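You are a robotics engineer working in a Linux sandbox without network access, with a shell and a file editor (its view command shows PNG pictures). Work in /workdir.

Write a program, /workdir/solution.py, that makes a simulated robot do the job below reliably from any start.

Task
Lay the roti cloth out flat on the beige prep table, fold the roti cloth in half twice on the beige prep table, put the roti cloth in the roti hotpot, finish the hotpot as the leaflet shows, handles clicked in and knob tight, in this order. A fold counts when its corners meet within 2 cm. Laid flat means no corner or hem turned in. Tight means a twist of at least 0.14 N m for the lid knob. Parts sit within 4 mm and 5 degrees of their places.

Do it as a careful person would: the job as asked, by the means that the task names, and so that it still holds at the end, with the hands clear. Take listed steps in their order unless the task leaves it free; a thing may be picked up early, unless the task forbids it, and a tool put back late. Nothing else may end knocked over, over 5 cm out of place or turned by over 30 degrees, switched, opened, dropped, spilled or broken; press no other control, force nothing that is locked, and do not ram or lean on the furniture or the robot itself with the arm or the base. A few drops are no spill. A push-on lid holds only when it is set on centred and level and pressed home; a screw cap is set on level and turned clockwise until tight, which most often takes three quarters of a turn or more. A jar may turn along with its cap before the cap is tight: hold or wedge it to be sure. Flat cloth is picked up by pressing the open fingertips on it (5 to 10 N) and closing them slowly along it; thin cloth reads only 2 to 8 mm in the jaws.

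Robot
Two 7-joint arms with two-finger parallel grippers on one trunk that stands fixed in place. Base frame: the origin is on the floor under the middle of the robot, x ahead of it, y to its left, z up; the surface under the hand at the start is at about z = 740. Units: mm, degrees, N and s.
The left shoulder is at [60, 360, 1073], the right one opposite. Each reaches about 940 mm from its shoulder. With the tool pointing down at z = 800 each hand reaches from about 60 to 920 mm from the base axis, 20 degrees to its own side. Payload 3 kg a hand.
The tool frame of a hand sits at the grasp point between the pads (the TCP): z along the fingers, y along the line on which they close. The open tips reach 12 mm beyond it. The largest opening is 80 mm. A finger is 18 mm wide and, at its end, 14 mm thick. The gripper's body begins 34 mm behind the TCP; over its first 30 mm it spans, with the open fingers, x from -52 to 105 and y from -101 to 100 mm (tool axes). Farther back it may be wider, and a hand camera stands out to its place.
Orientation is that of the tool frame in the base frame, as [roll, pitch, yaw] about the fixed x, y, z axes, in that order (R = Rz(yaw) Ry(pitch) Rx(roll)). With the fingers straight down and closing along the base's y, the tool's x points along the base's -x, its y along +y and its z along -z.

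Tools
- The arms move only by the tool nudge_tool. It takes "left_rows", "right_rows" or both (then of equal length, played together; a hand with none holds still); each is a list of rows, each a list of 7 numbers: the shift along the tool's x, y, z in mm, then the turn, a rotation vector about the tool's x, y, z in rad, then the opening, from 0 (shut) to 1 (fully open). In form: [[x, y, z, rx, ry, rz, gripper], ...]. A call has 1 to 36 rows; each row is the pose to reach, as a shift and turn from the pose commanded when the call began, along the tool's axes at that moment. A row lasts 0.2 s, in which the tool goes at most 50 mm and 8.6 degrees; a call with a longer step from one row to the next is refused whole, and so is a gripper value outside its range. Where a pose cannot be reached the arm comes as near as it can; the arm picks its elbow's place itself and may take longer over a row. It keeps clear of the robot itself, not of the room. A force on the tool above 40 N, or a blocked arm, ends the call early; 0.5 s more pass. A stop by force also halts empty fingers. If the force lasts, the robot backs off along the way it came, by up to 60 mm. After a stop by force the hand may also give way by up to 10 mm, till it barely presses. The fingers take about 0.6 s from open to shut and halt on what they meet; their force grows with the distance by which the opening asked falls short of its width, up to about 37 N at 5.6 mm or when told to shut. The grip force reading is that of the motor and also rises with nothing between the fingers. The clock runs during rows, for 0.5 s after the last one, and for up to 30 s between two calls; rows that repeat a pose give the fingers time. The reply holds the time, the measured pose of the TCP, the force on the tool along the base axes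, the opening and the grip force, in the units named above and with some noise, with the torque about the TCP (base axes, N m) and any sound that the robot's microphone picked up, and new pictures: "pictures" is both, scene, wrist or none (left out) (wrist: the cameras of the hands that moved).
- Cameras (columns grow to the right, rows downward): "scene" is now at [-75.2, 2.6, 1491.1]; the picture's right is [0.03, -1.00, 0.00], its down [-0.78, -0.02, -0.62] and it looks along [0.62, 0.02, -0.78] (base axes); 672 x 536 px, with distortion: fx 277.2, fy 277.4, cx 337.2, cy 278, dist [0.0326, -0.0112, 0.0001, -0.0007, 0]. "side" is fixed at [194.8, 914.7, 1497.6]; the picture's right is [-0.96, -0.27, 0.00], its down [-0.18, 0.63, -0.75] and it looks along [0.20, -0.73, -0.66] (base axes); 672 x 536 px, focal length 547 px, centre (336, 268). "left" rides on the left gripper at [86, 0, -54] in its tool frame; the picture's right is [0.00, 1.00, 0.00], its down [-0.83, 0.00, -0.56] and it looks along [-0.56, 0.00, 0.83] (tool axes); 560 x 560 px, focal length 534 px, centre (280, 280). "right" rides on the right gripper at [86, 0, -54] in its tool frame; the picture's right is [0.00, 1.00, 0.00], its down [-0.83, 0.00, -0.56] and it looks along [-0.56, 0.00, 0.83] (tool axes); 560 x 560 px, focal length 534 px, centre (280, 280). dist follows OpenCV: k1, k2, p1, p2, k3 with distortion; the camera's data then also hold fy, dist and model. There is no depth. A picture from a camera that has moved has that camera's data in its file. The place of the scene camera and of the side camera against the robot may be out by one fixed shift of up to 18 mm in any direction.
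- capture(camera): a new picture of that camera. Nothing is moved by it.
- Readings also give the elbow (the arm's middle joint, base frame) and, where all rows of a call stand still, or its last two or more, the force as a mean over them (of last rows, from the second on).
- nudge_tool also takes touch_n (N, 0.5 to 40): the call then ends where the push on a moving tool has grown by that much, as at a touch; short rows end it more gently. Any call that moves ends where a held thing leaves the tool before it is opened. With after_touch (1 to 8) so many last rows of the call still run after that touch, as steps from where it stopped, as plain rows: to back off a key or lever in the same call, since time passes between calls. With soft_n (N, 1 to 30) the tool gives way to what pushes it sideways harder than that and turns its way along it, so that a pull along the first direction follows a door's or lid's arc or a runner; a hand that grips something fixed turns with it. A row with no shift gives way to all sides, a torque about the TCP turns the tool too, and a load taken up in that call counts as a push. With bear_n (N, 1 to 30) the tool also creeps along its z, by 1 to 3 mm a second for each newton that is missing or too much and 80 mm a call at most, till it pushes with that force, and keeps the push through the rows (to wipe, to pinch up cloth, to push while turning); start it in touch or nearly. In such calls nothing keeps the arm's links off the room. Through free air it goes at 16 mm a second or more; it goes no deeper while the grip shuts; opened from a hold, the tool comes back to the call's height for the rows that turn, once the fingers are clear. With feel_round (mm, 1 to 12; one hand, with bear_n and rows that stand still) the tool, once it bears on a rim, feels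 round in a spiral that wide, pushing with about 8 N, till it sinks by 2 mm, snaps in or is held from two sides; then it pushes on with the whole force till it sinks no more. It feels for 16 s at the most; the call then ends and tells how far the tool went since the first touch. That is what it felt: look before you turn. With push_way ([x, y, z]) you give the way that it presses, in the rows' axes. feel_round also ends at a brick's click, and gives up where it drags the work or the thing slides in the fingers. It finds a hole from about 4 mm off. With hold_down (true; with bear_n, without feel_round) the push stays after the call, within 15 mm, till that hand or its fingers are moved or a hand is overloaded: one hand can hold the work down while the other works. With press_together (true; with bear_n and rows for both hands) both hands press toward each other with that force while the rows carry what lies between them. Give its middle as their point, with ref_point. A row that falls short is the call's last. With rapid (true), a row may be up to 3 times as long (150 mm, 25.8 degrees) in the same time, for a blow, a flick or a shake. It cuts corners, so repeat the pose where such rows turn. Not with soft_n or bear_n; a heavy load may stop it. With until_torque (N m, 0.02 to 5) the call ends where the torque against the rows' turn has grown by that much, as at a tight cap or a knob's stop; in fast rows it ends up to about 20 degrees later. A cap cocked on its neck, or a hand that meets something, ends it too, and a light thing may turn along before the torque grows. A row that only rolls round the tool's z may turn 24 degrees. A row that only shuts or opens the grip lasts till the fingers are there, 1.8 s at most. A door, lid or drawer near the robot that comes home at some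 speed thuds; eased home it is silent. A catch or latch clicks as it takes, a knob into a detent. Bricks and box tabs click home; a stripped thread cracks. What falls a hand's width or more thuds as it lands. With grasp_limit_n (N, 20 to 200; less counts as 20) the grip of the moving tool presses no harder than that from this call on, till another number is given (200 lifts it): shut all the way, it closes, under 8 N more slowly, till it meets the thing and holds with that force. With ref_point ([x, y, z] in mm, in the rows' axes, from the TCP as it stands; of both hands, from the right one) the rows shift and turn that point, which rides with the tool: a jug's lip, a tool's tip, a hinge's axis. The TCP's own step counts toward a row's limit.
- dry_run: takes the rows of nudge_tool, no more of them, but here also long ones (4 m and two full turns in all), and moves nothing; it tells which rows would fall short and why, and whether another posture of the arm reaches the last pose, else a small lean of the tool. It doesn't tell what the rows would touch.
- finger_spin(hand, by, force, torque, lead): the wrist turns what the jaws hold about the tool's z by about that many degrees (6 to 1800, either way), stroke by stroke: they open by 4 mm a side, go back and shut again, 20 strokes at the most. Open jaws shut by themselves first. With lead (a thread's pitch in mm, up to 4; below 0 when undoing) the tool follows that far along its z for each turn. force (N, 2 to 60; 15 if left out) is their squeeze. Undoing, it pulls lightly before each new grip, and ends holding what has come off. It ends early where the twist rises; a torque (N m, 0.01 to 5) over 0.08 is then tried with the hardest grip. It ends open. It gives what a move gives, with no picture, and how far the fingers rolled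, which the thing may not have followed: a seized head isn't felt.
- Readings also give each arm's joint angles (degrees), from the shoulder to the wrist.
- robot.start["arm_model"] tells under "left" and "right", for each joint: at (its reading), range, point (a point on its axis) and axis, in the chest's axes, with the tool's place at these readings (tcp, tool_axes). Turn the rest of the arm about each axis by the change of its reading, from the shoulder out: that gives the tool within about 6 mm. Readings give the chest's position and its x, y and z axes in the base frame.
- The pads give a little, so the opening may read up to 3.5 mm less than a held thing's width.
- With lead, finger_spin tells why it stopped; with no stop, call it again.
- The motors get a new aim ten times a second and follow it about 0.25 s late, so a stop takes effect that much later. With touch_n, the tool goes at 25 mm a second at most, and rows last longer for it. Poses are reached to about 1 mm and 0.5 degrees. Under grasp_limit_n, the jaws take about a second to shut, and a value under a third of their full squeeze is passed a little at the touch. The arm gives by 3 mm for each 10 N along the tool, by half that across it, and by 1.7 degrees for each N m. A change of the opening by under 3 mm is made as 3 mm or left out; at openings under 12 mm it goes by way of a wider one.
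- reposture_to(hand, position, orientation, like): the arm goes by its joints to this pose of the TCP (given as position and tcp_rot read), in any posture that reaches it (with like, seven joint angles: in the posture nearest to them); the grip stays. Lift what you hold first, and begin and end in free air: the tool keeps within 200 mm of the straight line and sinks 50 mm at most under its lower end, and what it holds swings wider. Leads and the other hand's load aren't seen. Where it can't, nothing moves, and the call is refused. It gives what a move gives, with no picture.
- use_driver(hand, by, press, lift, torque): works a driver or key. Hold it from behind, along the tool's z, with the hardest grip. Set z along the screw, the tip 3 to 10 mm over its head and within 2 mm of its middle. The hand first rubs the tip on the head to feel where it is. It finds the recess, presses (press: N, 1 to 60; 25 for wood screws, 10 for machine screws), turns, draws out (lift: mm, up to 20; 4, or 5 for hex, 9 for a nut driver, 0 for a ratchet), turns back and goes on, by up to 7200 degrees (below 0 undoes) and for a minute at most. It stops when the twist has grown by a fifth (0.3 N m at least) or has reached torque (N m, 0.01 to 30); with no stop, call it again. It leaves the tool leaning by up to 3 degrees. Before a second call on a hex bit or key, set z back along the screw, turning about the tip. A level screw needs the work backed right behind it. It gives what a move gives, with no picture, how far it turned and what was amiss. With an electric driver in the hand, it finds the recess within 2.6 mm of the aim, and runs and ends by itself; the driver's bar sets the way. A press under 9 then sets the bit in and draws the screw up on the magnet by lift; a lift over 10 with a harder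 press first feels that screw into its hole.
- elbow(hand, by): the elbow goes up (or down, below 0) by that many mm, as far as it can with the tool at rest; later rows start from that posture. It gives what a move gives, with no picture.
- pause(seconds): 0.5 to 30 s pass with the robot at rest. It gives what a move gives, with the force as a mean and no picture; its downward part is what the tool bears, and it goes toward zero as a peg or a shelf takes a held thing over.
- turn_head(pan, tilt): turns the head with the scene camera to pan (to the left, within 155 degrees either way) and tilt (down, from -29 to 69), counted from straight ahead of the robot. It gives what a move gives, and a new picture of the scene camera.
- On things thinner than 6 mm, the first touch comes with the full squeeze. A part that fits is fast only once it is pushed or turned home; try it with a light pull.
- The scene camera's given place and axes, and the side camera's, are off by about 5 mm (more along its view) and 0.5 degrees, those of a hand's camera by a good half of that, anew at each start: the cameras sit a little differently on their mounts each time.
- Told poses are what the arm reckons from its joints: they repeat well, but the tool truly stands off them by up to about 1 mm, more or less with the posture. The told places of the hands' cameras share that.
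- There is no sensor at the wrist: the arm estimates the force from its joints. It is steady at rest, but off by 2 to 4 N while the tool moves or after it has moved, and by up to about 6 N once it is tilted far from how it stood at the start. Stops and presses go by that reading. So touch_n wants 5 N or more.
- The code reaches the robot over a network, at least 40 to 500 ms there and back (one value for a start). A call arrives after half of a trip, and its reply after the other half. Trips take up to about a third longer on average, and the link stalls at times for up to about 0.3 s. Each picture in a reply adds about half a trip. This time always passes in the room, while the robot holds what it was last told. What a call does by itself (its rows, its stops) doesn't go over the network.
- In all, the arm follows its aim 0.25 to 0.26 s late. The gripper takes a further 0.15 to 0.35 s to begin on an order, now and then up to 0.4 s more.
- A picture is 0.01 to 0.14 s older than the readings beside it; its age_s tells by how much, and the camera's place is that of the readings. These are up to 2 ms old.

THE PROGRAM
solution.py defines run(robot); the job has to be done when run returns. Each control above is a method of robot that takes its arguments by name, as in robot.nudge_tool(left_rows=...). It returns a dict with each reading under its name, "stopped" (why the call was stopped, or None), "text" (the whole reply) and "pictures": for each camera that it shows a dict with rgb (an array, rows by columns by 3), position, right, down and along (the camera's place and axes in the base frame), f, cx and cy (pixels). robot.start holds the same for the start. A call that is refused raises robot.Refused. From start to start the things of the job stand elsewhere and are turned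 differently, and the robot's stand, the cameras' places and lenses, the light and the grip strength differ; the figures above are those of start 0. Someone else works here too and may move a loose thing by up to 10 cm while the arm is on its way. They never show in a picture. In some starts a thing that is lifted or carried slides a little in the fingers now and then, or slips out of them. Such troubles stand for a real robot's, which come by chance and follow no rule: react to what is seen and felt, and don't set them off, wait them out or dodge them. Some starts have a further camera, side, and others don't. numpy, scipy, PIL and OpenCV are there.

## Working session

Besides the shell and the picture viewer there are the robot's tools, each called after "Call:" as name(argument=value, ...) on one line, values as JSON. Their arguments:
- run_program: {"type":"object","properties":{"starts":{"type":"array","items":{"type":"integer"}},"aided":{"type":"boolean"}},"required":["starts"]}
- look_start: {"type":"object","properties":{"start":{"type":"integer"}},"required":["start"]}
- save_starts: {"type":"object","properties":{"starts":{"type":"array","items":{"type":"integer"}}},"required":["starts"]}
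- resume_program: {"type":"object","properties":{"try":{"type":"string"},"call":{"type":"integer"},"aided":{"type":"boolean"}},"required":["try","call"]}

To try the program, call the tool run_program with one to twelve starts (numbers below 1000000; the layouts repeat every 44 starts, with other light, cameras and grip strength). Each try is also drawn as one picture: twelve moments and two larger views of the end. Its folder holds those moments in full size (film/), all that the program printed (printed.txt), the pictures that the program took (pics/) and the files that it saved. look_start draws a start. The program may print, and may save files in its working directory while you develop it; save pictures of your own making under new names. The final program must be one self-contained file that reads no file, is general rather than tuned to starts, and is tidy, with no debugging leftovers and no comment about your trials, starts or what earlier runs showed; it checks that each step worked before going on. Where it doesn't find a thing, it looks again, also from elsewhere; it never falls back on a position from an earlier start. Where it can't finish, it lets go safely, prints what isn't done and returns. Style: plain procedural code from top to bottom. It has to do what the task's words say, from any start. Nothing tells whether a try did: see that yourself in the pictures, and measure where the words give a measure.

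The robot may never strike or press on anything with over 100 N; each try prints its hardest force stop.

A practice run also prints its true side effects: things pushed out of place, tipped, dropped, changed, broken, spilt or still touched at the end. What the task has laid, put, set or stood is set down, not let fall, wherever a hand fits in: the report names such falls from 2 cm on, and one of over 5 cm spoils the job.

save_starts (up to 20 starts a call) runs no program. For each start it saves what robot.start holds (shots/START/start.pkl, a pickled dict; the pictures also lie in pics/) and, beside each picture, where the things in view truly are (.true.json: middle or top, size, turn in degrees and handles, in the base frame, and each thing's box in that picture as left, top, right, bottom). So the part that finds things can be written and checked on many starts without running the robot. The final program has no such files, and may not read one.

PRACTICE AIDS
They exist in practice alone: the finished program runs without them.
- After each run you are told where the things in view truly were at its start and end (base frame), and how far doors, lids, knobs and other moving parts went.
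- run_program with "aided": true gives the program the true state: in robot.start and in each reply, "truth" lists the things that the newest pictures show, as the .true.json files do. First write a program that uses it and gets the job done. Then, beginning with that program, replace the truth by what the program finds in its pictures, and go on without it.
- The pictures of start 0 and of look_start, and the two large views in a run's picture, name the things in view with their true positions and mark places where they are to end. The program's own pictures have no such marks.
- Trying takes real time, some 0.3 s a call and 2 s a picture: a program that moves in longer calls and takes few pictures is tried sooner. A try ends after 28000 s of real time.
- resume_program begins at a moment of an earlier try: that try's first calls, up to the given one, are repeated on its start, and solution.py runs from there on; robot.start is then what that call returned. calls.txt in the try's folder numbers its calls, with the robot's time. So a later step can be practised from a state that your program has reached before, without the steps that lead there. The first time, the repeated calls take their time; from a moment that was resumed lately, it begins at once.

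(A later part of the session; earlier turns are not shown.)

View /workdir/dev/v.png

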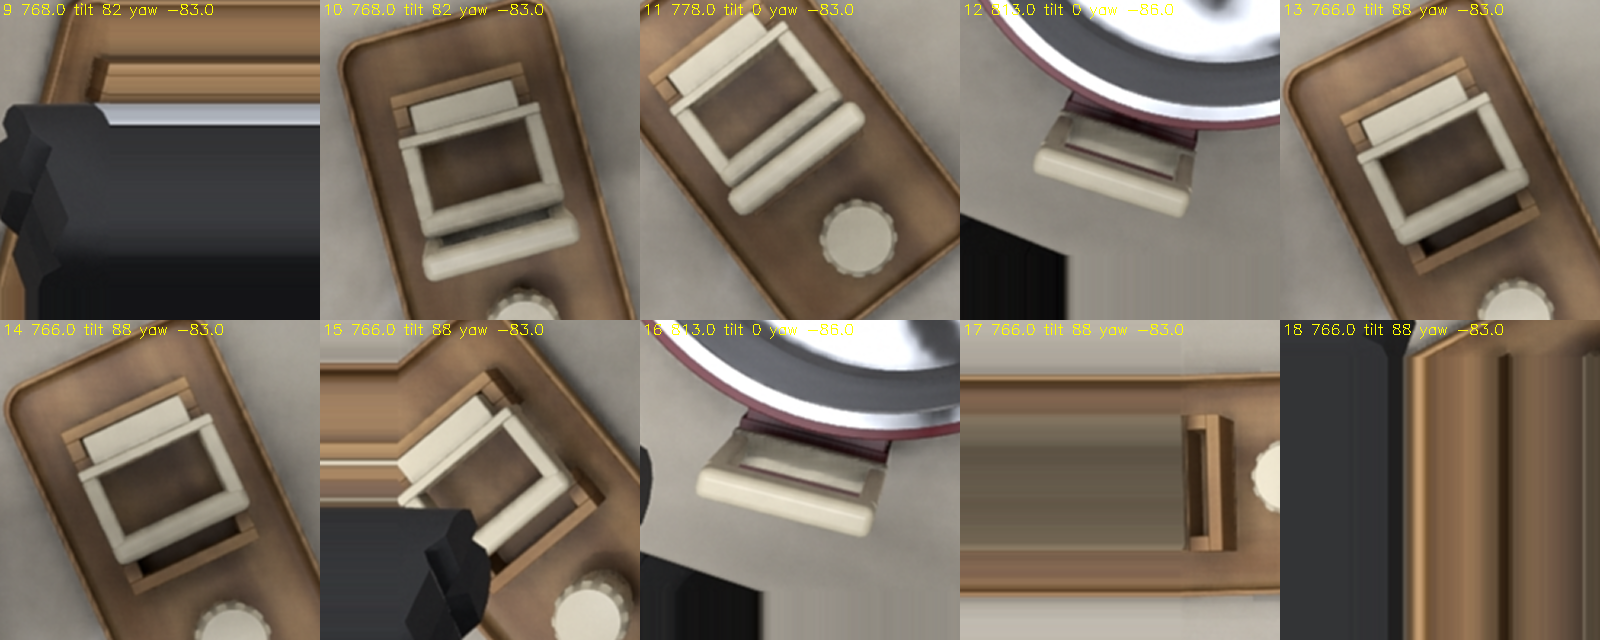

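```bash
cd /workdir && wc -l src/*.py && cat src/head.py src/arm.py
```

```text
  259 src/arm.py
  370 src/cloth.py
   53 src/head.py
   35 src/main.py
  193 src/pot.py
  324 src/see.py
 1234 total
"""Spread the roti cloth, fold it twice, lay it in the hotpot and finish the hotpot.

Lengths are in mm and angles in degrees, in the base frame. A pose is [x, y, z, yaw, tilt, roll]
of the TCP; with the three angles at 0 the fingers point down, close along y and have their camera at -x.
"""
import itertools

import cv2
import numpy as np
from scipy import ndimage, optimize
from scipy.spatial.distance import cdist
from scipy.spatial.transform import Rotation

HANDS = ("left", "right")
SHOULDER = {"left": np.array([60.0, 360.0, 1073.0]), "right": np.array([60.0, -360.0, 1073.0])}
SIDE_OF = {"left": 1, "right": -1}
FINGERS_DOWN = np.diag([-1.0, 1.0, -1.0])
TIP, REACH = 12.0, 698.0
CAMERA_AT = np.array([86.0, 0.0, -54.0])
CAMERA_TILT = 34.2
LOOK_FROM = {"left": 470.0, "right": 360.0}
BODY = np.array([[x, y, -34] for x in (-22, 22) for y in range(-101, 102, 25)]
                + [[-52, y, -48] for y in (-40, 0, 40)]
                + [[x, y, -45] for x in (55, 80, 105) for y in (-22, 22)]
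                + [[55 * np.cos(a), 55 * np.sin(a), z] for a in np.arange(8) * np.pi / 4 for z in (-110, -170, -230)])
PLAN = 640

TABLE = 740.0
SIDE = 275.0
CHECK = SIDE / 16
SCOOP_LEAN, OVERHANG = 58.0, 22.0
SPREADING_MOVES = 30

POT_RADIUS, STEEL_RADIUS, POT_FLOOR, POT_RIM = 132.0, 127.4, 752.0, 810.0
SOCKET_RADIUS, SOCKET_TOP = 149.0, 790.0
HANDLE_HEIGHT, FITTED_HANDLE_TOP, KNOB_HEIGHT, SET_KNOB_TOP = 62.0, 844.0, 29.0, 862.5
STUD_TOP, SEATED_STUD_TOP = 776.0, 839.0
RING_RADIUS, RING_BELOW_STUD = 106.8, 20.0
GRIPS = {"handle": {"below top": 6, "gap": 36, "width": 11.5, "carried at": 885},
         "lid": {"below top": -3, "gap": 25, "width": 5.3, "carried at": 903},
         "knob": {"below top": 5.5, "gap": 54, "width": 35, "carried at": 890}}

now = {}
grip = {}
world = {"tint": {hand: np.zeros(3) for hand in HANDS}, "camera error": {hand: np.zeros(3) for hand in HANDS},
         "leaflet": np.zeros((0, 2)), "pot": {"centre": np.array([550.0, 0.0]), "sockets": 0.0},
         "cloth faces": 0.0, "level in pot": POT_FLOOR + 7, "socket top": SOCKET_TOP}


class GiveUp(Exception):
    pass


# ---------------------------------------------------------------- geometry

def unit(vector):
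    return np.asarray(vector, float) / max(np.linalg.norm(vector), 1e-9)


def heading(vector):
    return float(np.degrees(np.arctan2(vector[1], vector[0])))


def toward(angle):
    return np.array([np.cos(np.radians(angle)), np.sin(np.radians(angle))])


def turned(vector, angle):
    return vector[0] * toward(angle) + vector[1] * toward(angle + 90)


def wrap(angle, period=360.0):
    return (angle + period / 2) % period - period / 2


def axes(pose):
    return Rotation.from_euler("ZYX", pose[3:6], degrees=True).as_matrix() @ FINGERS_DOWN


def bearing(hand, place):
    return heading(np.asarray(place[:2]) - SHOULDER[hand][:2])


def middle_yaw(hand, place):
    """The yaw at which the wrist has as much room to turn one way as the other."""
    return bearing(hand, place) - 45 * SIDE_OF[hand]


def make_pose(hand, place, z, yaw, tilt=0.0, roll=0.0):
    middle = middle_yaw(hand, place)
    return np.array([place[0], place[1], z, middle + wrap(yaw - middle), tilt, roll])


def tip_pose(hand, place, height, yaw, tilt=0.0, roll=0.0):
    """The pose that has the fingertips at this place, so high above the table."""
    pose = make_pose(hand, place, TABLE + height + 7 * abs(np.sin(np.radians(tilt))), yaw, tilt, roll)
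    pose[:3] -= TIP * axes(pose)[:, 2]
    return pose


def pose_of(hand):
    matrix = Rotation.from_euler("xyz", now[hand + "_tcp_rot"], degrees=True).as_matrix()
    place = now[hand + "_position"]
    return make_pose(hand, place, place[2], *Rotation.from_matrix(matrix @ FINGERS_DOWN).as_euler("ZYX", degrees=True))


def shifted(pose, x=0.0, y=0.0, z=0.0, yaw=0.0):
    return pose + np.array([x, y, z, yaw, 0, 0])


def at_least(pose, z):
    return shifted(pose, z=max(z - pose[2], 0))


def stretch_of(hand, pose):
    """How far the wrist is from the shoulder."""
    fingers = axes(pose)[:, 2]
    wrist = pose[:3] - 207 * fingers - SHOULDER[hand]
    along = wrist @ fingers
    return np.hypot(np.linalg.norm(wrist - along * fingers) - 88, along)


def within_reach(hand, pose):
    return 255 < stretch_of(hand, pose) < REACH and abs(pose[3] - middle_yaw(hand, pose)) < 152


def leaning(hand, place, height, yaw):
    """A tip pose, leaned toward the shoulder or away from it as far as the reach calls for."""
    way = toward(bearing(hand, place) - yaw) * np.sign(500 - np.linalg.norm(place - SHOULDER[hand][:2]))
    for lean in range(0, 52, 2):
        pose = tip_pose(hand, place, height, yaw, lean * way[0], -lean * way[1])
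        if 272 < stretch_of(hand, pose) < REACH - 2:
            break
    return pose


def body_of(pose):
    return pose[:3] + BODY @ axes(pose).T


def has_room(hand, pose):
    """Whether the arm reaches the pose with its hand clear of the table, the pot and the leaflet."""
    fingers = pose[:3] + np.array([[0, y, TIP] for y in (-45, 0, 45)]) @ axes(pose).T
    body = body_of(pose)
    points = np.vstack([body, fingers])
    radial, lateral = np.abs(turned_all(points[:, :2] - world["pot"]["centre"], -world["pot"]["sockets"])).T
    in_pot = (np.hypot(radial, lateral) < POT_RADIUS + 14) & (points[:, 2] < POT_RIM + 8)
    in_socket = (radial < SOCKET_RADIUS + 26) & (lateral < 48) & (points[:, 2] < world["socket top"] + 8)
    past_foot = points[:, None, 0] - 0.55 * (points[:, None, 2] - TABLE) - world["leaflet"][:, 0]
    in_leaflet = (past_foot > -14) & (np.abs(points[:, None, 1] - world["leaflet"][:, 1]) < 25)
    return within_reach(hand, pose) and body[:, 2].min() > TABLE + 8 and not (in_pot.any() or in_socket.any() or in_leaflet.any())


def turned_all(points, angle):
    return points @ np.array([toward(angle), toward(angle + 90)])


def hands_apart(poses):
    return cdist(body_of(poses["left"]), body_of(poses["right"])).min() > 20


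# ---------------------------------------------------------------- moving the arms

def gap_of(hand):
    return now[hand + "_finger_gap"]


def play(robot, tracks, gaps=None, **options):
    """Play a pose a row for each hand, with a finger gap a row if given. Tells whether nothing stopped it."""
    count = len(next(iter(tracks.values())))
    base = {hand: pose_of(hand) for hand in tracks}
    for first in range(0, count, 36):
        rows = {}
        for hand, track in tracks.items():
            frame, rows[hand + "_rows"] = axes(base[hand]), []
            for index in range(first, min(first + 36, count)):
                grip[hand] = grip[hand] if gaps is None else gaps[index]
                shift = frame.T @ (track[index][:3] - base[hand][:3])
                turn = Rotation.from_matrix(frame.T @ axes(track[index])).as_rotvec()
                rows[hand + "_rows"].append([*map(float, shift), *map(float, turn), float(grip[hand]) / 80])
            base[hand] = track[index]
        now.update(robot.nudge_tool(**rows, **options))
        if now["stopped"]:
            return False
    return True


def move(robot, paths, step=45.0, hold=0, gap=None, **options):
    """Move the hands together through their waypoints. Tells whether they arrived."""
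    paths = {hand: np.vstack([pose_of(hand), path]) for hand, path in paths.items()}
    legs = np.max([np.maximum(np.linalg.norm(np.diff(path[:, :3], axis=0), axis=1) / step,
                              np.abs(np.diff(path[:, 3:], axis=0)).sum(axis=1) / 8.2) for path in paths.values()], axis=0)
    marks = np.concatenate([[0], np.cumsum(np.ceil(legs + 1e-6))])
    ticks = np.concatenate([np.arange(1, marks[-1]), [marks[-1] - 0.25] * int(legs[-1] > 1), [marks[-1]] * (1 + hold)])
    tracks = {hand: np.column_stack([np.interp(ticks, marks, column) for column in path.T]) for hand, path in paths.items()}
    free = play(robot, tracks, None if gap is None else [gap] * len(ticks), **options)
    misses = [pose_of(hand) - path[-1] for hand, path in paths.items()]
    return free and all(np.linalg.norm(miss[:3]) < 12 and np.abs(wrap(miss[3:])).max() < 5 for miss in misses)


def rise(robot, hands, by):
    return move(robot, {hand: [shifted(pose_of(hand), z=by)] for hand in hands})


def repose(robot, hand, pose):
    """Go to a pose by the joints, with the elbow over the line from the shoulder to the hand."""
    swing = -SIDE_OF[hand] * bearing(hand, pose)
    orientation = Rotation.from_matrix(axes(pose)).as_euler("xyz", degrees=True)
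    try:
        now.update(robot.reposture_to(hand=hand, position=pose[:3].tolist(), orientation=orientation.tolist(),
                                      like=[swing, 0, 0, 120, 0, 60, swing + SIDE_OF[hand] * float(pose[3])]))
    except robot.Refused:
        return False
    return True


def go_high(robot, hand, pose, gap=None):
    """Go up clear of the things and on to a pose high over the table, and end with the elbow up."""
    for _ in range(3):
        arrived = move(robot, {hand: [at_least(pose_of(hand), 890), pose]}, gap=gap)
        joints = now[hand + "_joint angles"]
        if arrived and abs(joints[2]) < 50 and abs(joints[4]) < 90:
            return True
        if pose_of(hand)[2] > 870 and repose(robot, hand, pose) or arrived:
            return True
    return False


def park(robot, hand):
    go_high(robot, hand, make_pose(hand, [400, 560 * SIDE_OF[hand]], 1020, -90 * SIDE_OF[hand]))


def descend(robot, poses, gap):
    """Bring the hands down on these poses from straight above."""
    above = {hand: [at_least(pose_of(hand), 800), at_least(pose, min(pose_of(hand)[2], 885)), shifted(pose, z=10)]
             for hand, pose in poses.items()}
    return move(robot, above, gap=gap) and move(robot, {hand: [pose] for hand, pose in poses.items()})


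def set_gap(robot, hand, gap):
    play(robot, {hand: [pose_of(hand)] * 2}, [gap] * 2)
    return gap_of(hand)


# ---------------------------------------------------------------- looking

def glance(robot, hand, aim):
    """A picture from where the hand is, with the camera's error of mounting and its colour cast taken out."""
    now.update(robot.capture(camera=hand))
    picture, error = now["pictures"][hand], world["camera error"][hand]
    view = {name: np.array(picture[name], float) for name in ("position", "right", "down", "along", "f", "cx", "cy")}
    view.update(aim=aim, yaw=pose_of(hand)[3], planes=colour_planes(picture["rgb"]))
    view["position"] -= [*turned(error, view["yaw"]), error[2]]
    view["planes"] -= world["tint"][hand]
    view["clear"] = np.ones(view["planes"].shape[:2], np.uint8)
    for finger in (-1, 1):
        column = int(view["cx"] + finger * (2.6 * gap_of(hand) + 35))
        cv2.rectangle(view["clear"], (column - 80, 412), (column + 80, 560), 0, -1)
    return view


def look(robot, hand, place, z, turn=None):
    """A picture straight down on a place at the level z."""
    if turn is None:
        turn = np.interp(np.linalg.norm(place - SHOULDER[hand][:2]), [350, 620], [85, 175])
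    pose = make_pose(hand, place, z + LOOK_FROM[hand], bearing(hand, place) - turn * SIDE_OF[hand], CAMERA_TILT)
    pose[:3] -= axes(pose) @ CAMERA_AT
    go_high(robot, hand, pose, gap=80 if grip[hand] else 0)
    return glance(robot, hand, place)


def measure_tint(robot, hand, place):
    world["tint"][hand] += table_tint(look(robot, hand, np.asarray(place, float), TABLE + 30)["planes"])


def locate(robot, hand, name, finder, likely, z, within=12.0):
    """Find a thing and look straight down on it. The search begins at the likely place and spreads over the table."""
    grid = [np.array([x, y]) for x in (400.0, 620.0) for y in SIDE_OF[hand] * np.arange(-100.0, 750, 200)]
    for place in [np.asarray(likely, float)] + sorted(grid, key=lambda spot: np.linalg.norm(spot - likely)):
        for _ in range(4):
            found = finder(look(robot, hand, place, z))
            if found is None:
                break
            if np.linalg.norm(found["centre"] - place) < (within if found.get("whole", True) else 20):
                return found
            place = found["centre"]
        else:
            return found
    raise GiveUp(f"the {name} is not to be seen")


def calibrate(robot, hand, finder, place, z):
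    """Find how far the camera sits off sideways, from one thing seen with the hand turned both ways."""
    for turns in ((-70, 100), (-20, 150)):
        views = [look(robot, hand, place, z, turn) for turn in turns]
        seen = [finder(view) for view in views]
        if all(seen):
            frames = [np.column_stack([toward(view["yaw"]), toward(view["yaw"] + 90)]) for view in views]
            error = np.linalg.solve(frames[0] - frames[1], seen[0]["centre"] - seen[1]["centre"])
            if np.linalg.norm(error) < 15:
                world["camera error"][hand][:2] += error
                return seen[0]["centre"] - frames[0] @ error
    raise GiveUp(f"the {hand} camera can't be checked")


def locate_pot(robot, hand):
    """Find the pot anew; the size of its rim in the picture corrects the camera's height."""
    world["pot"] = locate(robot, hand, "hotpot", find_pot, world["pot"]["centre"], POT_RIM, within=25)
    world["camera error"][hand][2] += LOOK_FROM[hand] * (1 - STEEL_RADIUS / world["pot"]["radius"])
    return world["pot"]
```

```bash
cd /workdir && cat src/see.py
```

```text
# ---------------------------------------------------------------- pictures

def colour_planes(rgb):
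    """Log green over red, log blue over green and log brightness."""
    logs = np.log(cv2.GaussianBlur(rgb.astype(np.float32), (0, 0), 0.9) + 4)
    return np.dstack([logs[..., 1] - logs[..., 0], logs[..., 2] - logs[..., 1], logs.mean(axis=2)])


def table_tint(planes):
    """The commonest colour of the brighter half of a picture."""
    bright = planes[planes[..., 2] > np.median(planes[..., 2])]
    counts = np.histogram2d(bright[:, 0], bright[:, 1], bins=120, range=[[-0.3, 0.3]] * 2)[0]
    peak = np.unravel_index(cv2.GaussianBlur(counts, (0, 0), 2).argmax(), counts.shape)
    return np.array([peak[0] * 0.005 - 0.2975, peak[1] * 0.005 - 0.2975, 0.0])


def plan_of(view, z):
    """The picture laid onto the level z, one pixel a millimetre, columns along x and rows along y."""
    origin = view["position"][:2] + view["along"][:2] * (z - view["position"][2]) / view["along"][2] - PLAN / 2
    x, y = np.meshgrid(origin[0] + np.arange(PLAN), origin[1] + np.arange(PLAN))
    rays = np.dstack([x, y, np.full_like(x, z)]) - view["position"]
    column = (view["cx"] - 0.5 + view["f"] * (rays @ view["right"]) / (rays @ view["along"])).astype(np.float32)
    row = (view["cy"] - 0.5 + view["f"] * (rays @ view["down"]) / (rays @ view["along"])).astype(np.float32)
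    green, blue, light = cv2.split(cv2.remap(view["planes"], column, row, cv2.INTER_LINEAR))
    seen = cv2.remap(view["clear"], column, row, cv2.INTER_NEAREST) > 0
    return {"origin": origin, "x": x, "y": y, "green": green, "blue": blue, "light": light, "seen": seen}


def sample(image, plan, points):
    at = np.asarray(points) - plan["origin"]
    return ndimage.map_coordinates(np.asarray(image, np.float32), [at[..., 1], at[..., 0]], order=1)


def disc(radius):
    return cv2.getStructuringElement(cv2.MORPH_ELLIPSE, (2 * radius + 1, 2 * radius + 1))


def grown(mask, radius):
    change = cv2.dilate if radius > 0 else cv2.erode
    return change(mask.astype(np.uint8), disc(abs(radius))) > 0


def largest(mask):
    labels, count = ndimage.label(mask)
    return labels == 1 + np.bincount(labels.ravel())[1:].argmax() if count else mask


def outline_of(mask, plan):
    contour = max(cv2.findContours(mask.astype(np.uint8), cv2.RETR_EXTERNAL, cv2.CHAIN_APPROX_NONE)[0], key=len)
    points = contour[:, 0] + plan["origin"]
    lengths = np.concatenate([[0], np.cumsum(np.linalg.norm(np.diff(points, axis=0), axis=1))])
    steps = np.arange(0, lengths[-1], 1.0)
    even = np.column_stack([np.interp(steps, lengths, column) for column in points.T])
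    return ndimage.gaussian_filter1d(even[::-1], 1.5, axis=0, mode="wrap")


def bare_table(plan):
    return plan["seen"] & (np.abs(plan["green"] + plan["blue"]) < 0.045) & (np.abs(plan["green"]) < 0.04)


def redness(plan, full=0.3):
    return (plan["seen"] * (plan["blue"] > -0.1) * np.clip(-plan["green"] / full, 0, 1)).astype(np.float32)


# ---------------------------------------------------------------- finding the things

def find_table_corner(view):
    """Where the table's front edge meets its left edge."""
    plan = plan_of(view, TABLE)
    smooth = ndimage.gaussian_gradient_magnitude(plan["light"], 1.5) < 0.035
    table = ndimage.binary_fill_holes(grown(largest(grown(bare_table(plan) & smooth, -3)), 5))
    corner, light, seen = [], np.exp(plan["light"]), grown(plan["seen"], -12)
    for axis, way in ((0, lambda image: image), (1, lambda image: image.T[:, ::-1])):
        first = way(table).argmax(axis=1)
        lines = np.flatnonzero(way(table).any(axis=1) & way(seen)[np.arange(PLAN), first])
        if len(lines) < 60:
            return None
        edge = int(np.median(first[lines]))
        lines = lines[np.abs(first[lines] - edge) < 5]
        if len(lines) < 50:
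            return None
        rises = np.diff(np.median(way(light)[lines, edge - 7:edge + 8], axis=0)).clip(0) ** 2
        edge += rises @ (np.arange(14) - 6.5) / rises.sum()
        corner.append(plan["origin"][axis] + (PLAN - 1 - edge if axis else edge))
    return {"centre": np.array(corner)}


def ring_kernel(inner, outer):
    radius = np.hypot(*np.mgrid[-150:151, -150:151])
    ring = ((radius >= inner) & (radius <= outer)).astype(np.float32)
    return ring / ring.sum()


def fit_circle(plan, image, centre, radii):
    """The circle along the steepest rise of the image outward, and the share of rays that agree with it."""
    ways = np.array([toward(angle) for angle in range(0, 360, 3)])
    steps = np.arange(radii[0], radii[1], 0.25)
    rays = centre + steps[None, :, None] * ways[:, None]
    rises = ndimage.gaussian_filter1d(sample(image, plan, rays), 3, axis=1, order=1)
    good = (sample(plan["seen"], plan, rays).min(axis=1) > 0.99) & (rises.max(axis=1) > 0.3 * np.median(rises.max(axis=1)))
    points = rays[np.arange(len(ways)), rises.argmax(axis=1)][good]
    if len(points) < 30:
        return centre, 0.0, 0.0
    fit = optimize.least_squares(lambda c: np.linalg.norm(points - c[:2], axis=1) - c[2],
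                                 [*centre, np.median(np.linalg.norm(points - centre, axis=1))], loss="cauchy", f_scale=0.6)
    return fit.x[:2], fit.x[2], (np.abs(fit.fun) < 1.5).sum() / len(ways)


def best_match(plan, image, kernel):
    _, score, _, at = cv2.minMaxLoc(cv2.filter2D(image, -1, kernel, borderType=cv2.BORDER_CONSTANT))
    return score, plan["origin"] + at


def find_pot(view):
    """The middle of the open pot's rim and the heading of its sockets."""
    plan = plan_of(view, POT_RIM)
    score, centre = best_match(plan, redness(plan), ring_kernel(127, 132) - ring_kernel(105, 122))
    centre, radius, share = fit_circle(plan, -plan["green"], centre, (117, 134))
    if score < 0.2 or share < 0.25 or abs(radius - STEEL_RADIUS) > 5:
        return None
    plan = plan_of(view, SOCKET_TOP)
    angles = np.arange(0, 180, 0.25)
    block = np.array([[side * r, t] for side in (-1, 1) for r in (152, 156, 158.5) for t in range(-32, 33, 2)])
    beside = np.array([[side * r, t] for side in (-1, 1) for r in (152, 156, 158.5) for t in (-40, -38, -36, 36, 38, 40)])
    red = cv2.GaussianBlur(redness(plan, 0.4), (0, 0), 1.0)
    inside, outside = (sample(red, plan, centre + np.array([turned_all(part, a) for a in angles])).mean(axis=1)
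                       for part in (block, beside))
    return {"centre": centre, "sockets": angles[(inside - 0.5 * outside).argmax()], "radius": radius}


def find_lid(view):
    """The middle of the lid's cream ring and, from the ring's size in the picture, the top of the lid's stud."""
    for level in np.linspace(STUD_TOP, SEATED_STUD_TOP, 4) - RING_BELOW_STUD:
        plan = plan_of(view, level)
        score, centre = best_match(plan, redness(plan), ring_kernel(20, 128))
        centre, radius, share = fit_circle(plan, plan["green"], centre, (96, 119))
        if score > 0.4 and share > 0.35 and abs(radius - RING_RADIUS) < 4:
            camera, scale = view["position"], RING_RADIUS / radius
            return {"centre": camera[:2] + scale * (centre - camera[:2]), "top": camera[2] + scale * (level - camera[2]) + RING_BELOW_STUD}
    return None


def wood(plan):
    return plan["seen"] & (plan["green"] < -0.08) & (plan["blue"] < -0.17)


def find_tray(view):
    plan = plan_of(view, TABLE + 8)
    tray = largest(grown(grown(wood(plan), -2), 4))
    return {"centre": plan["origin"] + cv2.minAreaRect(cv2.findNonZero(tray.astype(np.uint8)))[0]} if tray.sum() > 4000 else None


def cream_patches(view, height):
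    """Boxes round the cream patches above each of many levels of brightness, taken as tops of parts of this height."""
    plan = plan_of(view, TABLE + height)
    cream = plan["seen"] & (np.hypot(plan["green"], plan["blue"] + 0.025) < 0.07)
    in_tray = cv2.blur(wood(plan).astype(np.float32), (61, 61)) > 0.3
    camera, patches = view["position"], []
    for level in np.arange(plan["light"].max() - 2, plan["light"].max(), 0.03):
        mask = grown(grown(cream & (plan["light"] > level), -1), 1).astype(np.uint8)
        for contour in cv2.findContours(mask, cv2.RETR_LIST, cv2.CHAIN_APPROX_SIMPLE)[0]:
            area, (at, size, angle) = -cv2.contourArea(contour, True), cv2.minAreaRect(contour)
            if 400 < area < 1500:
                centre = plan["origin"] + at
                in_pot = np.linalg.norm(centre - world["pot"]["centre"]) < POT_RADIUS
                top = height + (world["level in pot"] if in_pot else TABLE + 5 * in_tray[int(at[1]), int(at[0])])
                scale = (camera[2] - top) / (camera[2] - TABLE - height)
                patches.append({"centre": camera[:2] + scale * (centre - camera[:2]), "top": top, "fill": area / np.prod(size),
                                "length": scale * max(size), "width": scale * min(size), "heading": angle + 90 * (size[0] < size[1])})
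    return patches


def nearest_part(view, patches):
    """Of the patches that keep their shape over several levels of brightness, the one nearest to the view's aim."""
    for patch in sorted(patches, key=lambda patch: np.linalg.norm(patch["centre"] - view["aim"])):
        same = [other for other in patches if np.linalg.norm(other["centre"] - patch["centre"]) < 6]
        if len(same) > 2:
            return {"centre": np.mean([other["centre"] for other in same], axis=0), "top": patch["top"],
                    "heading": patch["heading"] + np.mean([wrap(other["heading"] - patch["heading"], 180) for other in same])}
    return None


def find_handle(view):
    """A handle that stands upright and is not yet in a socket."""
    sockets = world["pot"]["centre"] + SOCKET_RADIUS * np.outer([1, -1], toward(world["pot"]["sockets"]))
    return nearest_part(view, [patch for patch in cream_patches(view, HANDLE_HEIGHT)
                               if 61 < patch["length"] < 72 and patch["width"] < 17 and patch["fill"] > 0.8
                               and cdist([patch["centre"]], sockets).min() > 20])


def find_knob(view):
    knob = nearest_part(view, [patch for patch in cream_patches(view, KNOB_HEIGHT)
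                               if 25 < patch["width"] and patch["length"] < min(38, patch["width"] + 5) and 0.7 < patch["fill"] < 0.86])
    if knob is not None:
        plan = plan_of(view, knob["top"])
        centre, _, share = fit_circle(plan, -plan["light"], knob["centre"], (12, 22))
        knob["centre"] = centre if share > 0.6 else knob["centre"]
    return knob


def leaflet_foot(view):
    """Points along the near edge of what stands behind the cloth and the pot."""
    plan = plan_of(view, TABLE)
    cloth = cloth_mask(plan)[0]
    from_pot = np.hypot(plan["x"] - world["pot"]["centre"][0], plan["y"] - world["pot"]["centre"][1])
    other = plan["seen"] & ~bare_table(plan) & (from_pot > 205)
    if cloth is not None:
        other &= ~grown(cloth, 4)
    other = grown(grown(other & (plan["x"] > world["pot"]["centre"][0] + POT_RADIUS), -4), 4)
    lines = np.flatnonzero(other.any(axis=1))[::8]
    return plan["origin"] + np.column_stack([other.argmax(axis=1)[lines], lines])


def cloth_mask(plan):
    shade = cv2.GaussianBlur(plan["green"] - plan["blue"], (0, 0), 1.0)
    cool = cv2.GaussianBlur(plan["green"] + plan["blue"], (0, 0), 1.2)
    dark = grown(grown(plan["seen"] & (plan["green"] > 0.3) & (shade > 0.4), -1), 1)
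    dark &= largest(grown(dark, 25))
    if dark.sum() < 400:
        return None, None
    bright = plan["seen"] & (plan["light"] - np.median(plan["light"][dark]) > 0.3)
    tinted = (shade > 0.045) & (plan["green"] > 0.05) & (cool > 0.06) & (bright | (plan["seen"] & (shade > 0.2)))
    tinted = dark | (grown(grown(tinted, -2), 2) & grown(dark, 34))
    on_table = ((plan["x"] > world["front"]) & (plan["y"] < world["left edge"])
                & (np.hypot(plan["x"] - world["pot"]["centre"][0], plan["y"] - world["pot"]["centre"][1]) > POT_RADIUS + 10))
    white = (cool > 0.043) & (shade > -0.07) & bright & on_table & grown(tinted, 19)
    mask = ndimage.binary_fill_holes(largest(grown(grown(tinted | white, 1), -4)))
    return grown(mask, 3), tinted


def corner_at(plan, mask, levels, outline, index):
    """A bend of the outline, with a fit that tells how well its shape and checks match a corner of the cloth."""
    hems, anchors, bows = [], [], []
    for sign in (1, -1):
        points = outline[(index + sign * np.arange(6, 32)) % len(outline)]
        hems.append(unit(points[-6:].mean(axis=0) - points[:6].mean(axis=0)))
        anchors.append(points.mean(axis=0))
        bows.append(np.std(points @ turned(hems[-1], 90)))
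    best = {"fit": 0.0, "tip": outline[index], "out": heading(-hems[0] - hems[1]), "kind": None}
    if not 50 < wrap(heading(hems[1]) - heading(hems[0])) < 120:
        return best
    tip = anchors[0] + hems[0] * np.linalg.solve(np.column_stack([hems[0], -hems[1]]), anchors[1] - anchors[0])[0]
    blunt = np.linalg.norm(outline - tip, axis=1).min()
    flaws = 0.04 * max(blunt - 3.5, 0) + 0.15 * max(max(bows) - 0.7, 0)
    cells = np.array([k + part for k in range(3) for part in (0.22, 0.5, 0.78)])
    u, v = np.meshgrid(cells, cells, indexing="ij")
    for short_u, short_v in itertools.product((1.03, 0.95, 0.87), repeat=2):
        points = tip + CHECK * (short_u * u[..., None] * hems[0] + short_v * v[..., None] * hems[1])
        seen, inside = sample(levels, plan, points), sample(mask, plan, points)
        for odd_u, odd_v in itertools.product((0, 1), repeat=2):
            wanted = (u.astype(int) + odd_u) % 2 + (v.astype(int) + odd_v) % 2
            agree = inside * (np.abs(seen - wanted) < 0.5)
            fit = 0.7 * agree[:6, :6].mean() + 0.3 * agree.mean() - flaws
            if fit > best["fit"]:
                best.update(fit=fit, tip=tip, kind=(odd_u, odd_v), blunt=blunt)
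    return best


def find_cloth(view, z=TABLE + 2):
    """The cloth's outline and its bends. A bend's kind tells which of its two hems begin in a green stripe."""
    plan = plan_of(view, z)
    mask, tinted = cloth_mask(plan)
    if mask is None:
        return None
    outline = outline_of(mask, plan)
    ahead, behind = np.roll(outline, -18, axis=0) - outline, outline - np.roll(outline, 18, axis=0)
    bend = wrap(np.degrees(np.arctan2(ahead[:, 1], ahead[:, 0]) - np.arctan2(behind[:, 1], behind[:, 0])))
    bend = ndimage.gaussian_filter1d(bend, 2, mode="wrap")
    peaks = np.flatnonzero((bend >= min(40, bend.max())) & (bend == ndimage.maximum_filter1d(bend, 41, mode="wrap")))
    levels = np.interp(plan["green"] - plan["blue"], [-0.025, 0.08, 0.2, 0.55], [0, 1, 1.2, 2])
    return {"plan": plan, "mask": mask, "tinted": tinted, "levels": levels, "outline": outline, "area": mask.sum() / SIDE ** 2,
            "even": evenness(plan, mask, levels),
            "centre": np.array([plan["x"][mask].mean(), plan["y"][mask].mean()]),
            "whole": not (grown(mask, 4) & ~plan["seen"]).any(),
            "bends": [corner_at(plan, mask, levels, outline, index) for index in peaks]}


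def box_of(cloth):
    """The smallest rectangle round the green of a folded cloth. It faces the way of the side that has the corners,
    and the ends of its middle line are taken level with the ends of that side."""
    middle, size, angle = cv2.minAreaRect(cv2.findNonZero((cloth["tinted"] & cloth["mask"]).astype(np.uint8)))
    quarters = round((world["cloth faces"] - angle) / 90)
    centre, faces = cloth["plan"]["origin"] + middle, angle + 90 * quarters
    across, along = turned_all(cloth["outline"] - centre, -faces).T
    ends = [np.median(along[(np.abs(across - 0.28 * min(size)) < 19) & (side * along > 0)]) for side in (-1, 1)]
    return {"centre": centre, "faces": faces, "width": size[quarters % 2], "length": size[1 - quarters % 2],
            "ends": centre + np.outer(ends, toward(faces + 90))}


def lies_true(cloth, columns, slack=6):
    """Whether the cloth is folded to so many columns of eight checks, with its top layer even from edge to edge."""
    box, (u, v) = box_of(cloth), np.meshgrid(np.arange(columns), np.arange(8))
    cells, wrong = CHECK * np.dstack([u - u.mean(), v - v.mean()]), []
    for shift in itertools.product(range(-slack, slack + 1, 2), repeat=2):
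        seen = sample(cloth["levels"], cloth["plan"], box["centre"] + turned_all(cells + shift, box["faces"] + 90))
        wrong += [(np.abs(seen - (u + odd_u) % 2 - (v + odd_v) % 2) > 0.5).sum() for odd_u, odd_v in itertools.product((0, 1), repeat=2)]
    return min(wrong) < 4 and max(abs(box["length"] - columns * CHECK), abs(box["width"] - 8 * CHECK)) < 2 * slack + 1


def evenness(plan, mask, levels):
    """How truly the checks around each point keep their size and their right angle: about 1 where the cloth is smooth."""
    def around(image):
        return cv2.GaussianBlur((image * mask)[::4, ::4].astype(np.float32), (0, 0), 4.5)

    waves = []
    for angle in range(0, 180, 10):
        phase = np.pi / CHECK * (plan["x"] * toward(angle)[0] + plan["y"] * toward(angle)[1])
        waves.append(np.hypot(*(around((levels - 1) * part(phase)) for part in (np.cos, np.sin))))
    even = np.pi * np.minimum(waves[:9], waves[9:]).max(axis=0) / np.maximum(around(mask), 0.6)
    return cv2.resize(even, (PLAN, PLAN)) * mask


def best_square(cloth):
    """The middle and the heading of the full-sized square that runs along the most of the cloth's outline."""
    squares = []
    for angle in np.arange(0, 90, 1.5):
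        points = turned_all(cloth["outline"], -angle)
        low, high = np.percentile(points, [2, 98], axis=0)
        for middle in itertools.product(*zip(low + SIDE / 2 - 1, high - SIDE / 2 + 1)):
            off = np.abs(points - middle).max(axis=1) - SIDE / 2
            squares.append((np.exp(-(off / 4) ** 2).sum(), turned(middle, angle), angle))
    return max(squares, key=lambda square: square[0])[1:]
```

```bash
cd /workdir && cat src/pot.py src/main.py
```

```text
# ---------------------------------------------------------------- finishing the hotpot

def holds_part(name):
    return grip["right"] == 0 and gap_of("right") > GRIPS[name]["width"] / 2


def feel_down(robot, pose):
    """Lower the right hand toward a pose till it touches something, and give the height at which it ends."""
    move(robot, {"right": [pose]}, step=8, touch_n=9)
    return pose_of("right")[2]


def press_down(robot, force, **options):
    """Press what the right hand holds straight down, and give the height at which the hand ends."""
    play(robot, {"right": [pose_of("right")] * 10}, bear_n=force, **options)
    return pose_of("right")[2]


def let_part_go(robot, name):
    set_gap(robot, "right", GRIPS[name]["gap"])
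    rise(robot, ["right"], 70)


def wrist_yaw(place, yaw):
    """Of the two yaws that give the same grip, the one that leaves the right wrist more room."""
    middle = middle_yaw("right", place)
    return middle + wrap(yaw - middle, 180)


def take(robot, name, likely):
    """Find a part and grip it from above with the right hand. Gives the pose in which it was gripped."""
    finder = {"handle": find_handle, "lid": find_lid, "knob": find_knob}[name]
    for _ in range(4):
        part = locate(robot, "right", name, finder, likely, STUD_TOP)
        likely = part["centre"]
        yaws = {"handle": [part.get("heading")], "lid": [middle_yaw("right", likely)], "knob": [0, 30, -30, 60, -60, 90]}[name]
        poses = [make_pose("right", likely, part["top"] - GRIPS[name]["below top"], wrist_yaw(likely, yaw) + half)
                 for yaw in yaws for half in (0, 180)]
        pose = next((pose for pose in poses if has_room("right", pose)), poses[0])
        if move(robot, {"right": [at_least(pose, 890), shifted(pose, z=24)]}, gap=GRIPS[name]["gap"]) and feel_down(robot, pose) < pose[2] + 3:
            if abs(set_gap(robot, "right", 0) - GRIPS[name]["width"]) < 2.5:
                return pose_of("right")
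        let_part_go(robot, name)
    raise GiveUp(f"the {name} can't be gripped")


def carry(robot, name, to):
    """Lift the held part clear of the things and take it level to above a pose. Tells whether it is still held."""
    start, level = pose_of("right"), GRIPS[name]["carried at"]
    return (move(robot, {"right": [at_least(start, level)]}, step=15)
            and move(robot, {"right": [at_least(to, level)]}, step=25, hold=1) and holds_part(name))


def fit_part(robot, name, likely, goal, seat):
    """Take a part to its goal and seat it. If it slips out or doesn't go in, find it anew and try again."""
    for _ in range(5):
        pose = goal(robot)
        home = take(robot, name, likely)
        if carry(robot, name, pose) and seat(robot, pose) and holds_part(name):
            return let_part_go(robot, name)
        if holds_part(name) and carry(robot, name, home):
            feel_down(robot, shifted(home, z=-2))
        likely = pose_of("right")[:2]
        let_part_go(robot, name)
    raise GiveUp(f"the {name} doesn't go in")


def check_right_camera(robot):
    beside_pot = world["pot"]["centre"] + [-40, -290]
    measure_tint(robot, "right", beside_pot)
    world["tray"] = locate(robot, "right", "handle tray", find_tray, beside_pot, STUD_TOP, within=60)["centre"]
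    knob = locate(robot, "right", "knob", find_knob, world["tray"] - [60, 0], STUD_TOP, within=30)
    world["knob"] = calibrate(robot, "right", find_knob, knob["centre"], STUD_TOP)


def socket_pose(side):
    socket = side + wrap(world["pot"]["sockets"] - side, 180)
    place = world["pot"]["centre"] + SOCKET_RADIUS * toward(socket)
    return make_pose("right", place, FITTED_HANDLE_TOP - 7, wrist_yaw(place, socket + 90))


def handle_goal(robot, side):
    locate_pot(robot, "right")
    return socket_pose(side)


def seat_handle(robot, pose):
    """Press the handle in till it clicks. If the other socket is out of reach, draw the pot nearer by this handle."""
    if not -6 < feel_down(robot, shifted(pose, z=-10)) - pose[2] < 23:
        return False
    for force in (24, 30):
        if "snap" not in now["text"] and press_down(robot, force) > pose[2] + 6.5 and "snap" not in now["text"]:
            rise(robot, ["right"], 6)
            press_down(robot, force, feel_round=3)
    if "snap" not in now["text"] and abs(pose_of("right")[2] - pose[2]) > 6.5:
        return False
    other = socket_pose(heading(world["pot"]["centre"] - pose[:2]))
    shortfall = stretch_of("right", other) - REACH
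    if shortfall > 0:
        pull = -shortfall * toward(bearing("right", other))
        move(robot, {"right": [shifted(pose, *pull)]}, step=5)
        world["pot"]["centre"] += pull
    return True


def fit_handles(robot):
    check_right_camera(robot)
    left_side = 90 + wrap(world["pot"]["sockets"] - 90, 180)
    for side in sorted((left_side, left_side + 180), key=lambda side: stretch_of("right", socket_pose(side)) > REACH):
        fit_part(robot, "handle", world["tray"] + [20, 0], lambda robot: handle_goal(robot, side), seat_handle)
    world["socket top"] = FITTED_HANDLE_TOP


def lid_goal(robot):
    centre = locate_pot(robot, "right")["centre"]
    return make_pose("right", centre, SEATED_STUD_TOP + 3, middle_yaw("right", centre))


def seat_lid(robot, pose):
    if not -6 < feel_down(robot, shifted(pose, z=-10)) - pose[2] < 22:
        return False
    if press_down(robot, 8) > pose[2] + 2.5:
        press_down(robot, 10, feel_round=4)
    return True


def fit_lid(robot):
    fit_part(robot, "lid", world["tray"] + [30, -280], lid_goal, seat_lid)
    world["level in pot"] = SEATED_STUD_TOP - RING_BELOW_STUD + 3
    for _ in range(3):
        lid = locate(robot, "right", "lid", find_lid, world["pot"]["centre"], SEATED_STUD_TOP - RING_BELOW_STUD)
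        if lid["top"] < SEATED_STUD_TOP + 3 and np.linalg.norm(lid["centre"] - world["pot"]["centre"]) < 5:
            return
        pose = take(robot, "lid", lid["centre"])
        pose = make_pose("right", world["pot"]["centre"], SEATED_STUD_TOP + 3, pose[3])
        if carry(robot, "lid", pose):
            seat_lid(robot, pose)
        let_part_go(robot, "lid")
    raise GiveUp("the lid doesn't sit in the pot")


def knob_goal(robot):
    centre = locate(robot, "right", "lid", find_lid, world["pot"]["centre"], SEATED_STUD_TOP - RING_BELOW_STUD)["centre"]
    return make_pose("right", centre, SET_KNOB_TOP - GRIPS["knob"]["below top"], middle_yaw("right", centre))


def regrip_knob(robot, pose):
    """Open the fingers, turn the hand back to a pose over the knob and shut them again."""
    set_gap(robot, "right", 50)
    start, above = shifted(pose_of("right"), z=7), shifted(pose, z=7)
    play(robot, {"right": np.linspace(start, above, int(abs(above[3] - start[3]) / 20) + 3)})
    move(robot, {"right": [pose]}, step=8)
    return abs(set_gap(robot, "right", 0) - GRIPS["knob"]["width"]) < 2.5


def twist(robot, by, step, **options):
    """Turn the right hand clockwise, bearing down so that lid and pot hold still, and give the torque that it feels."""
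    start = pose_of("right")
    angles = np.concatenate([np.linspace(0, by, int(by / step) + 2)[1:], [by] * 3])
    play(robot, {"right": [shifted(start, yaw=-angle) for angle in angles]}, bear_n=17, **options)
    return now["right_torque"][2]


def felt_twist(robot):
    """The mean torque over a few short turns, as a single reading is coarse."""
    return np.mean([twist(robot, 6, 4) for _ in range(4)])


def screw_knob(robot, pose):
    """Set the knob on the stud and turn it until the twist has risen well over that of the loose knob."""
    if not -5 < feel_down(robot, shifted(pose, z=-9)) - pose[2] < 22:
        return False
    if press_down(robot, 8) > pose[2] + 1.5:
        press_down(robot, 8, feel_round=3)
    loose = []
    for _ in range(10):
        if not regrip_knob(robot, shifted(pose, z=-1.5, yaw=135)):
            set_gap(robot, "right", GRIPS["knob"]["gap"])
            return False
        loose = loose or [felt_twist(robot)]
        twist(robot, 230, 23, until_torque=0.3)
        torque = felt_twist(robot)
        if torque > np.median(loose) + 0.27:
            return True
        loose.append(torque)
    let_part_go(robot, "knob")
    raise GiveUp("the knob doesn't come tight")


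def fit_knob(robot):
    fit_part(robot, "knob", world["knob"], knob_goal, screw_knob)


# ---------------------------------------------------------------- the job

def survey(robot):
    """Find the table's edges, the pot, the cloth and the leaflet with the left hand's camera."""
    park(robot, "right")
    measure_tint(robot, "left", [560, 420])
    corner = locate(robot, "left", "table's corner", find_table_corner, [400, 600], TABLE, within=150)["centre"]
    world["front"], world["left edge"] = calibrate(robot, "left", find_table_corner, corner + [60, -60], TABLE)
    world["cloth"] = locate_pot(robot, "left")["centre"] + [40, 220]
    world["leaflet"] = leaflet_foot(look(robot, "left", np.array([world["front"] + 320, world["cloth"][1]]), TABLE))


def let_go(robot):
    """Set down what the hands hold, open them and take them clear."""
    for hand in HANDS:
        if grip[hand] == 0 and gap_of(hand) > 0.8:
            move(robot, {hand: [shifted(pose_of(hand), z=TABLE + 20 - pose_of(hand)[2])]}, step=15, touch_n=8)
        set_gap(robot, hand, 60)
        park(robot, hand)


def run(robot):
    now.update(robot.start)
    grip.update({hand: 80 for hand in HANDS})
    steps = [("look the table over", survey), ("spread the cloth, fold it twice and put it in the hotpot", fold_and_stow),
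             ("click the handles in", fit_handles), ("put the lid on", fit_lid), ("screw the knob tight", fit_knob)]
    for index, (_, step) in enumerate(steps):
        try:
            step(robot)
        except (GiveUp, robot.Refused) as reason:
            print(f"Stopped: {reason}. Not done: {', '.join(name for name, _ in steps[index:])}.")
            let_go(robot)
            return
    park(robot, "right")
    print("The cloth lies folded in the hotpot, and the hotpot is finished.")
```

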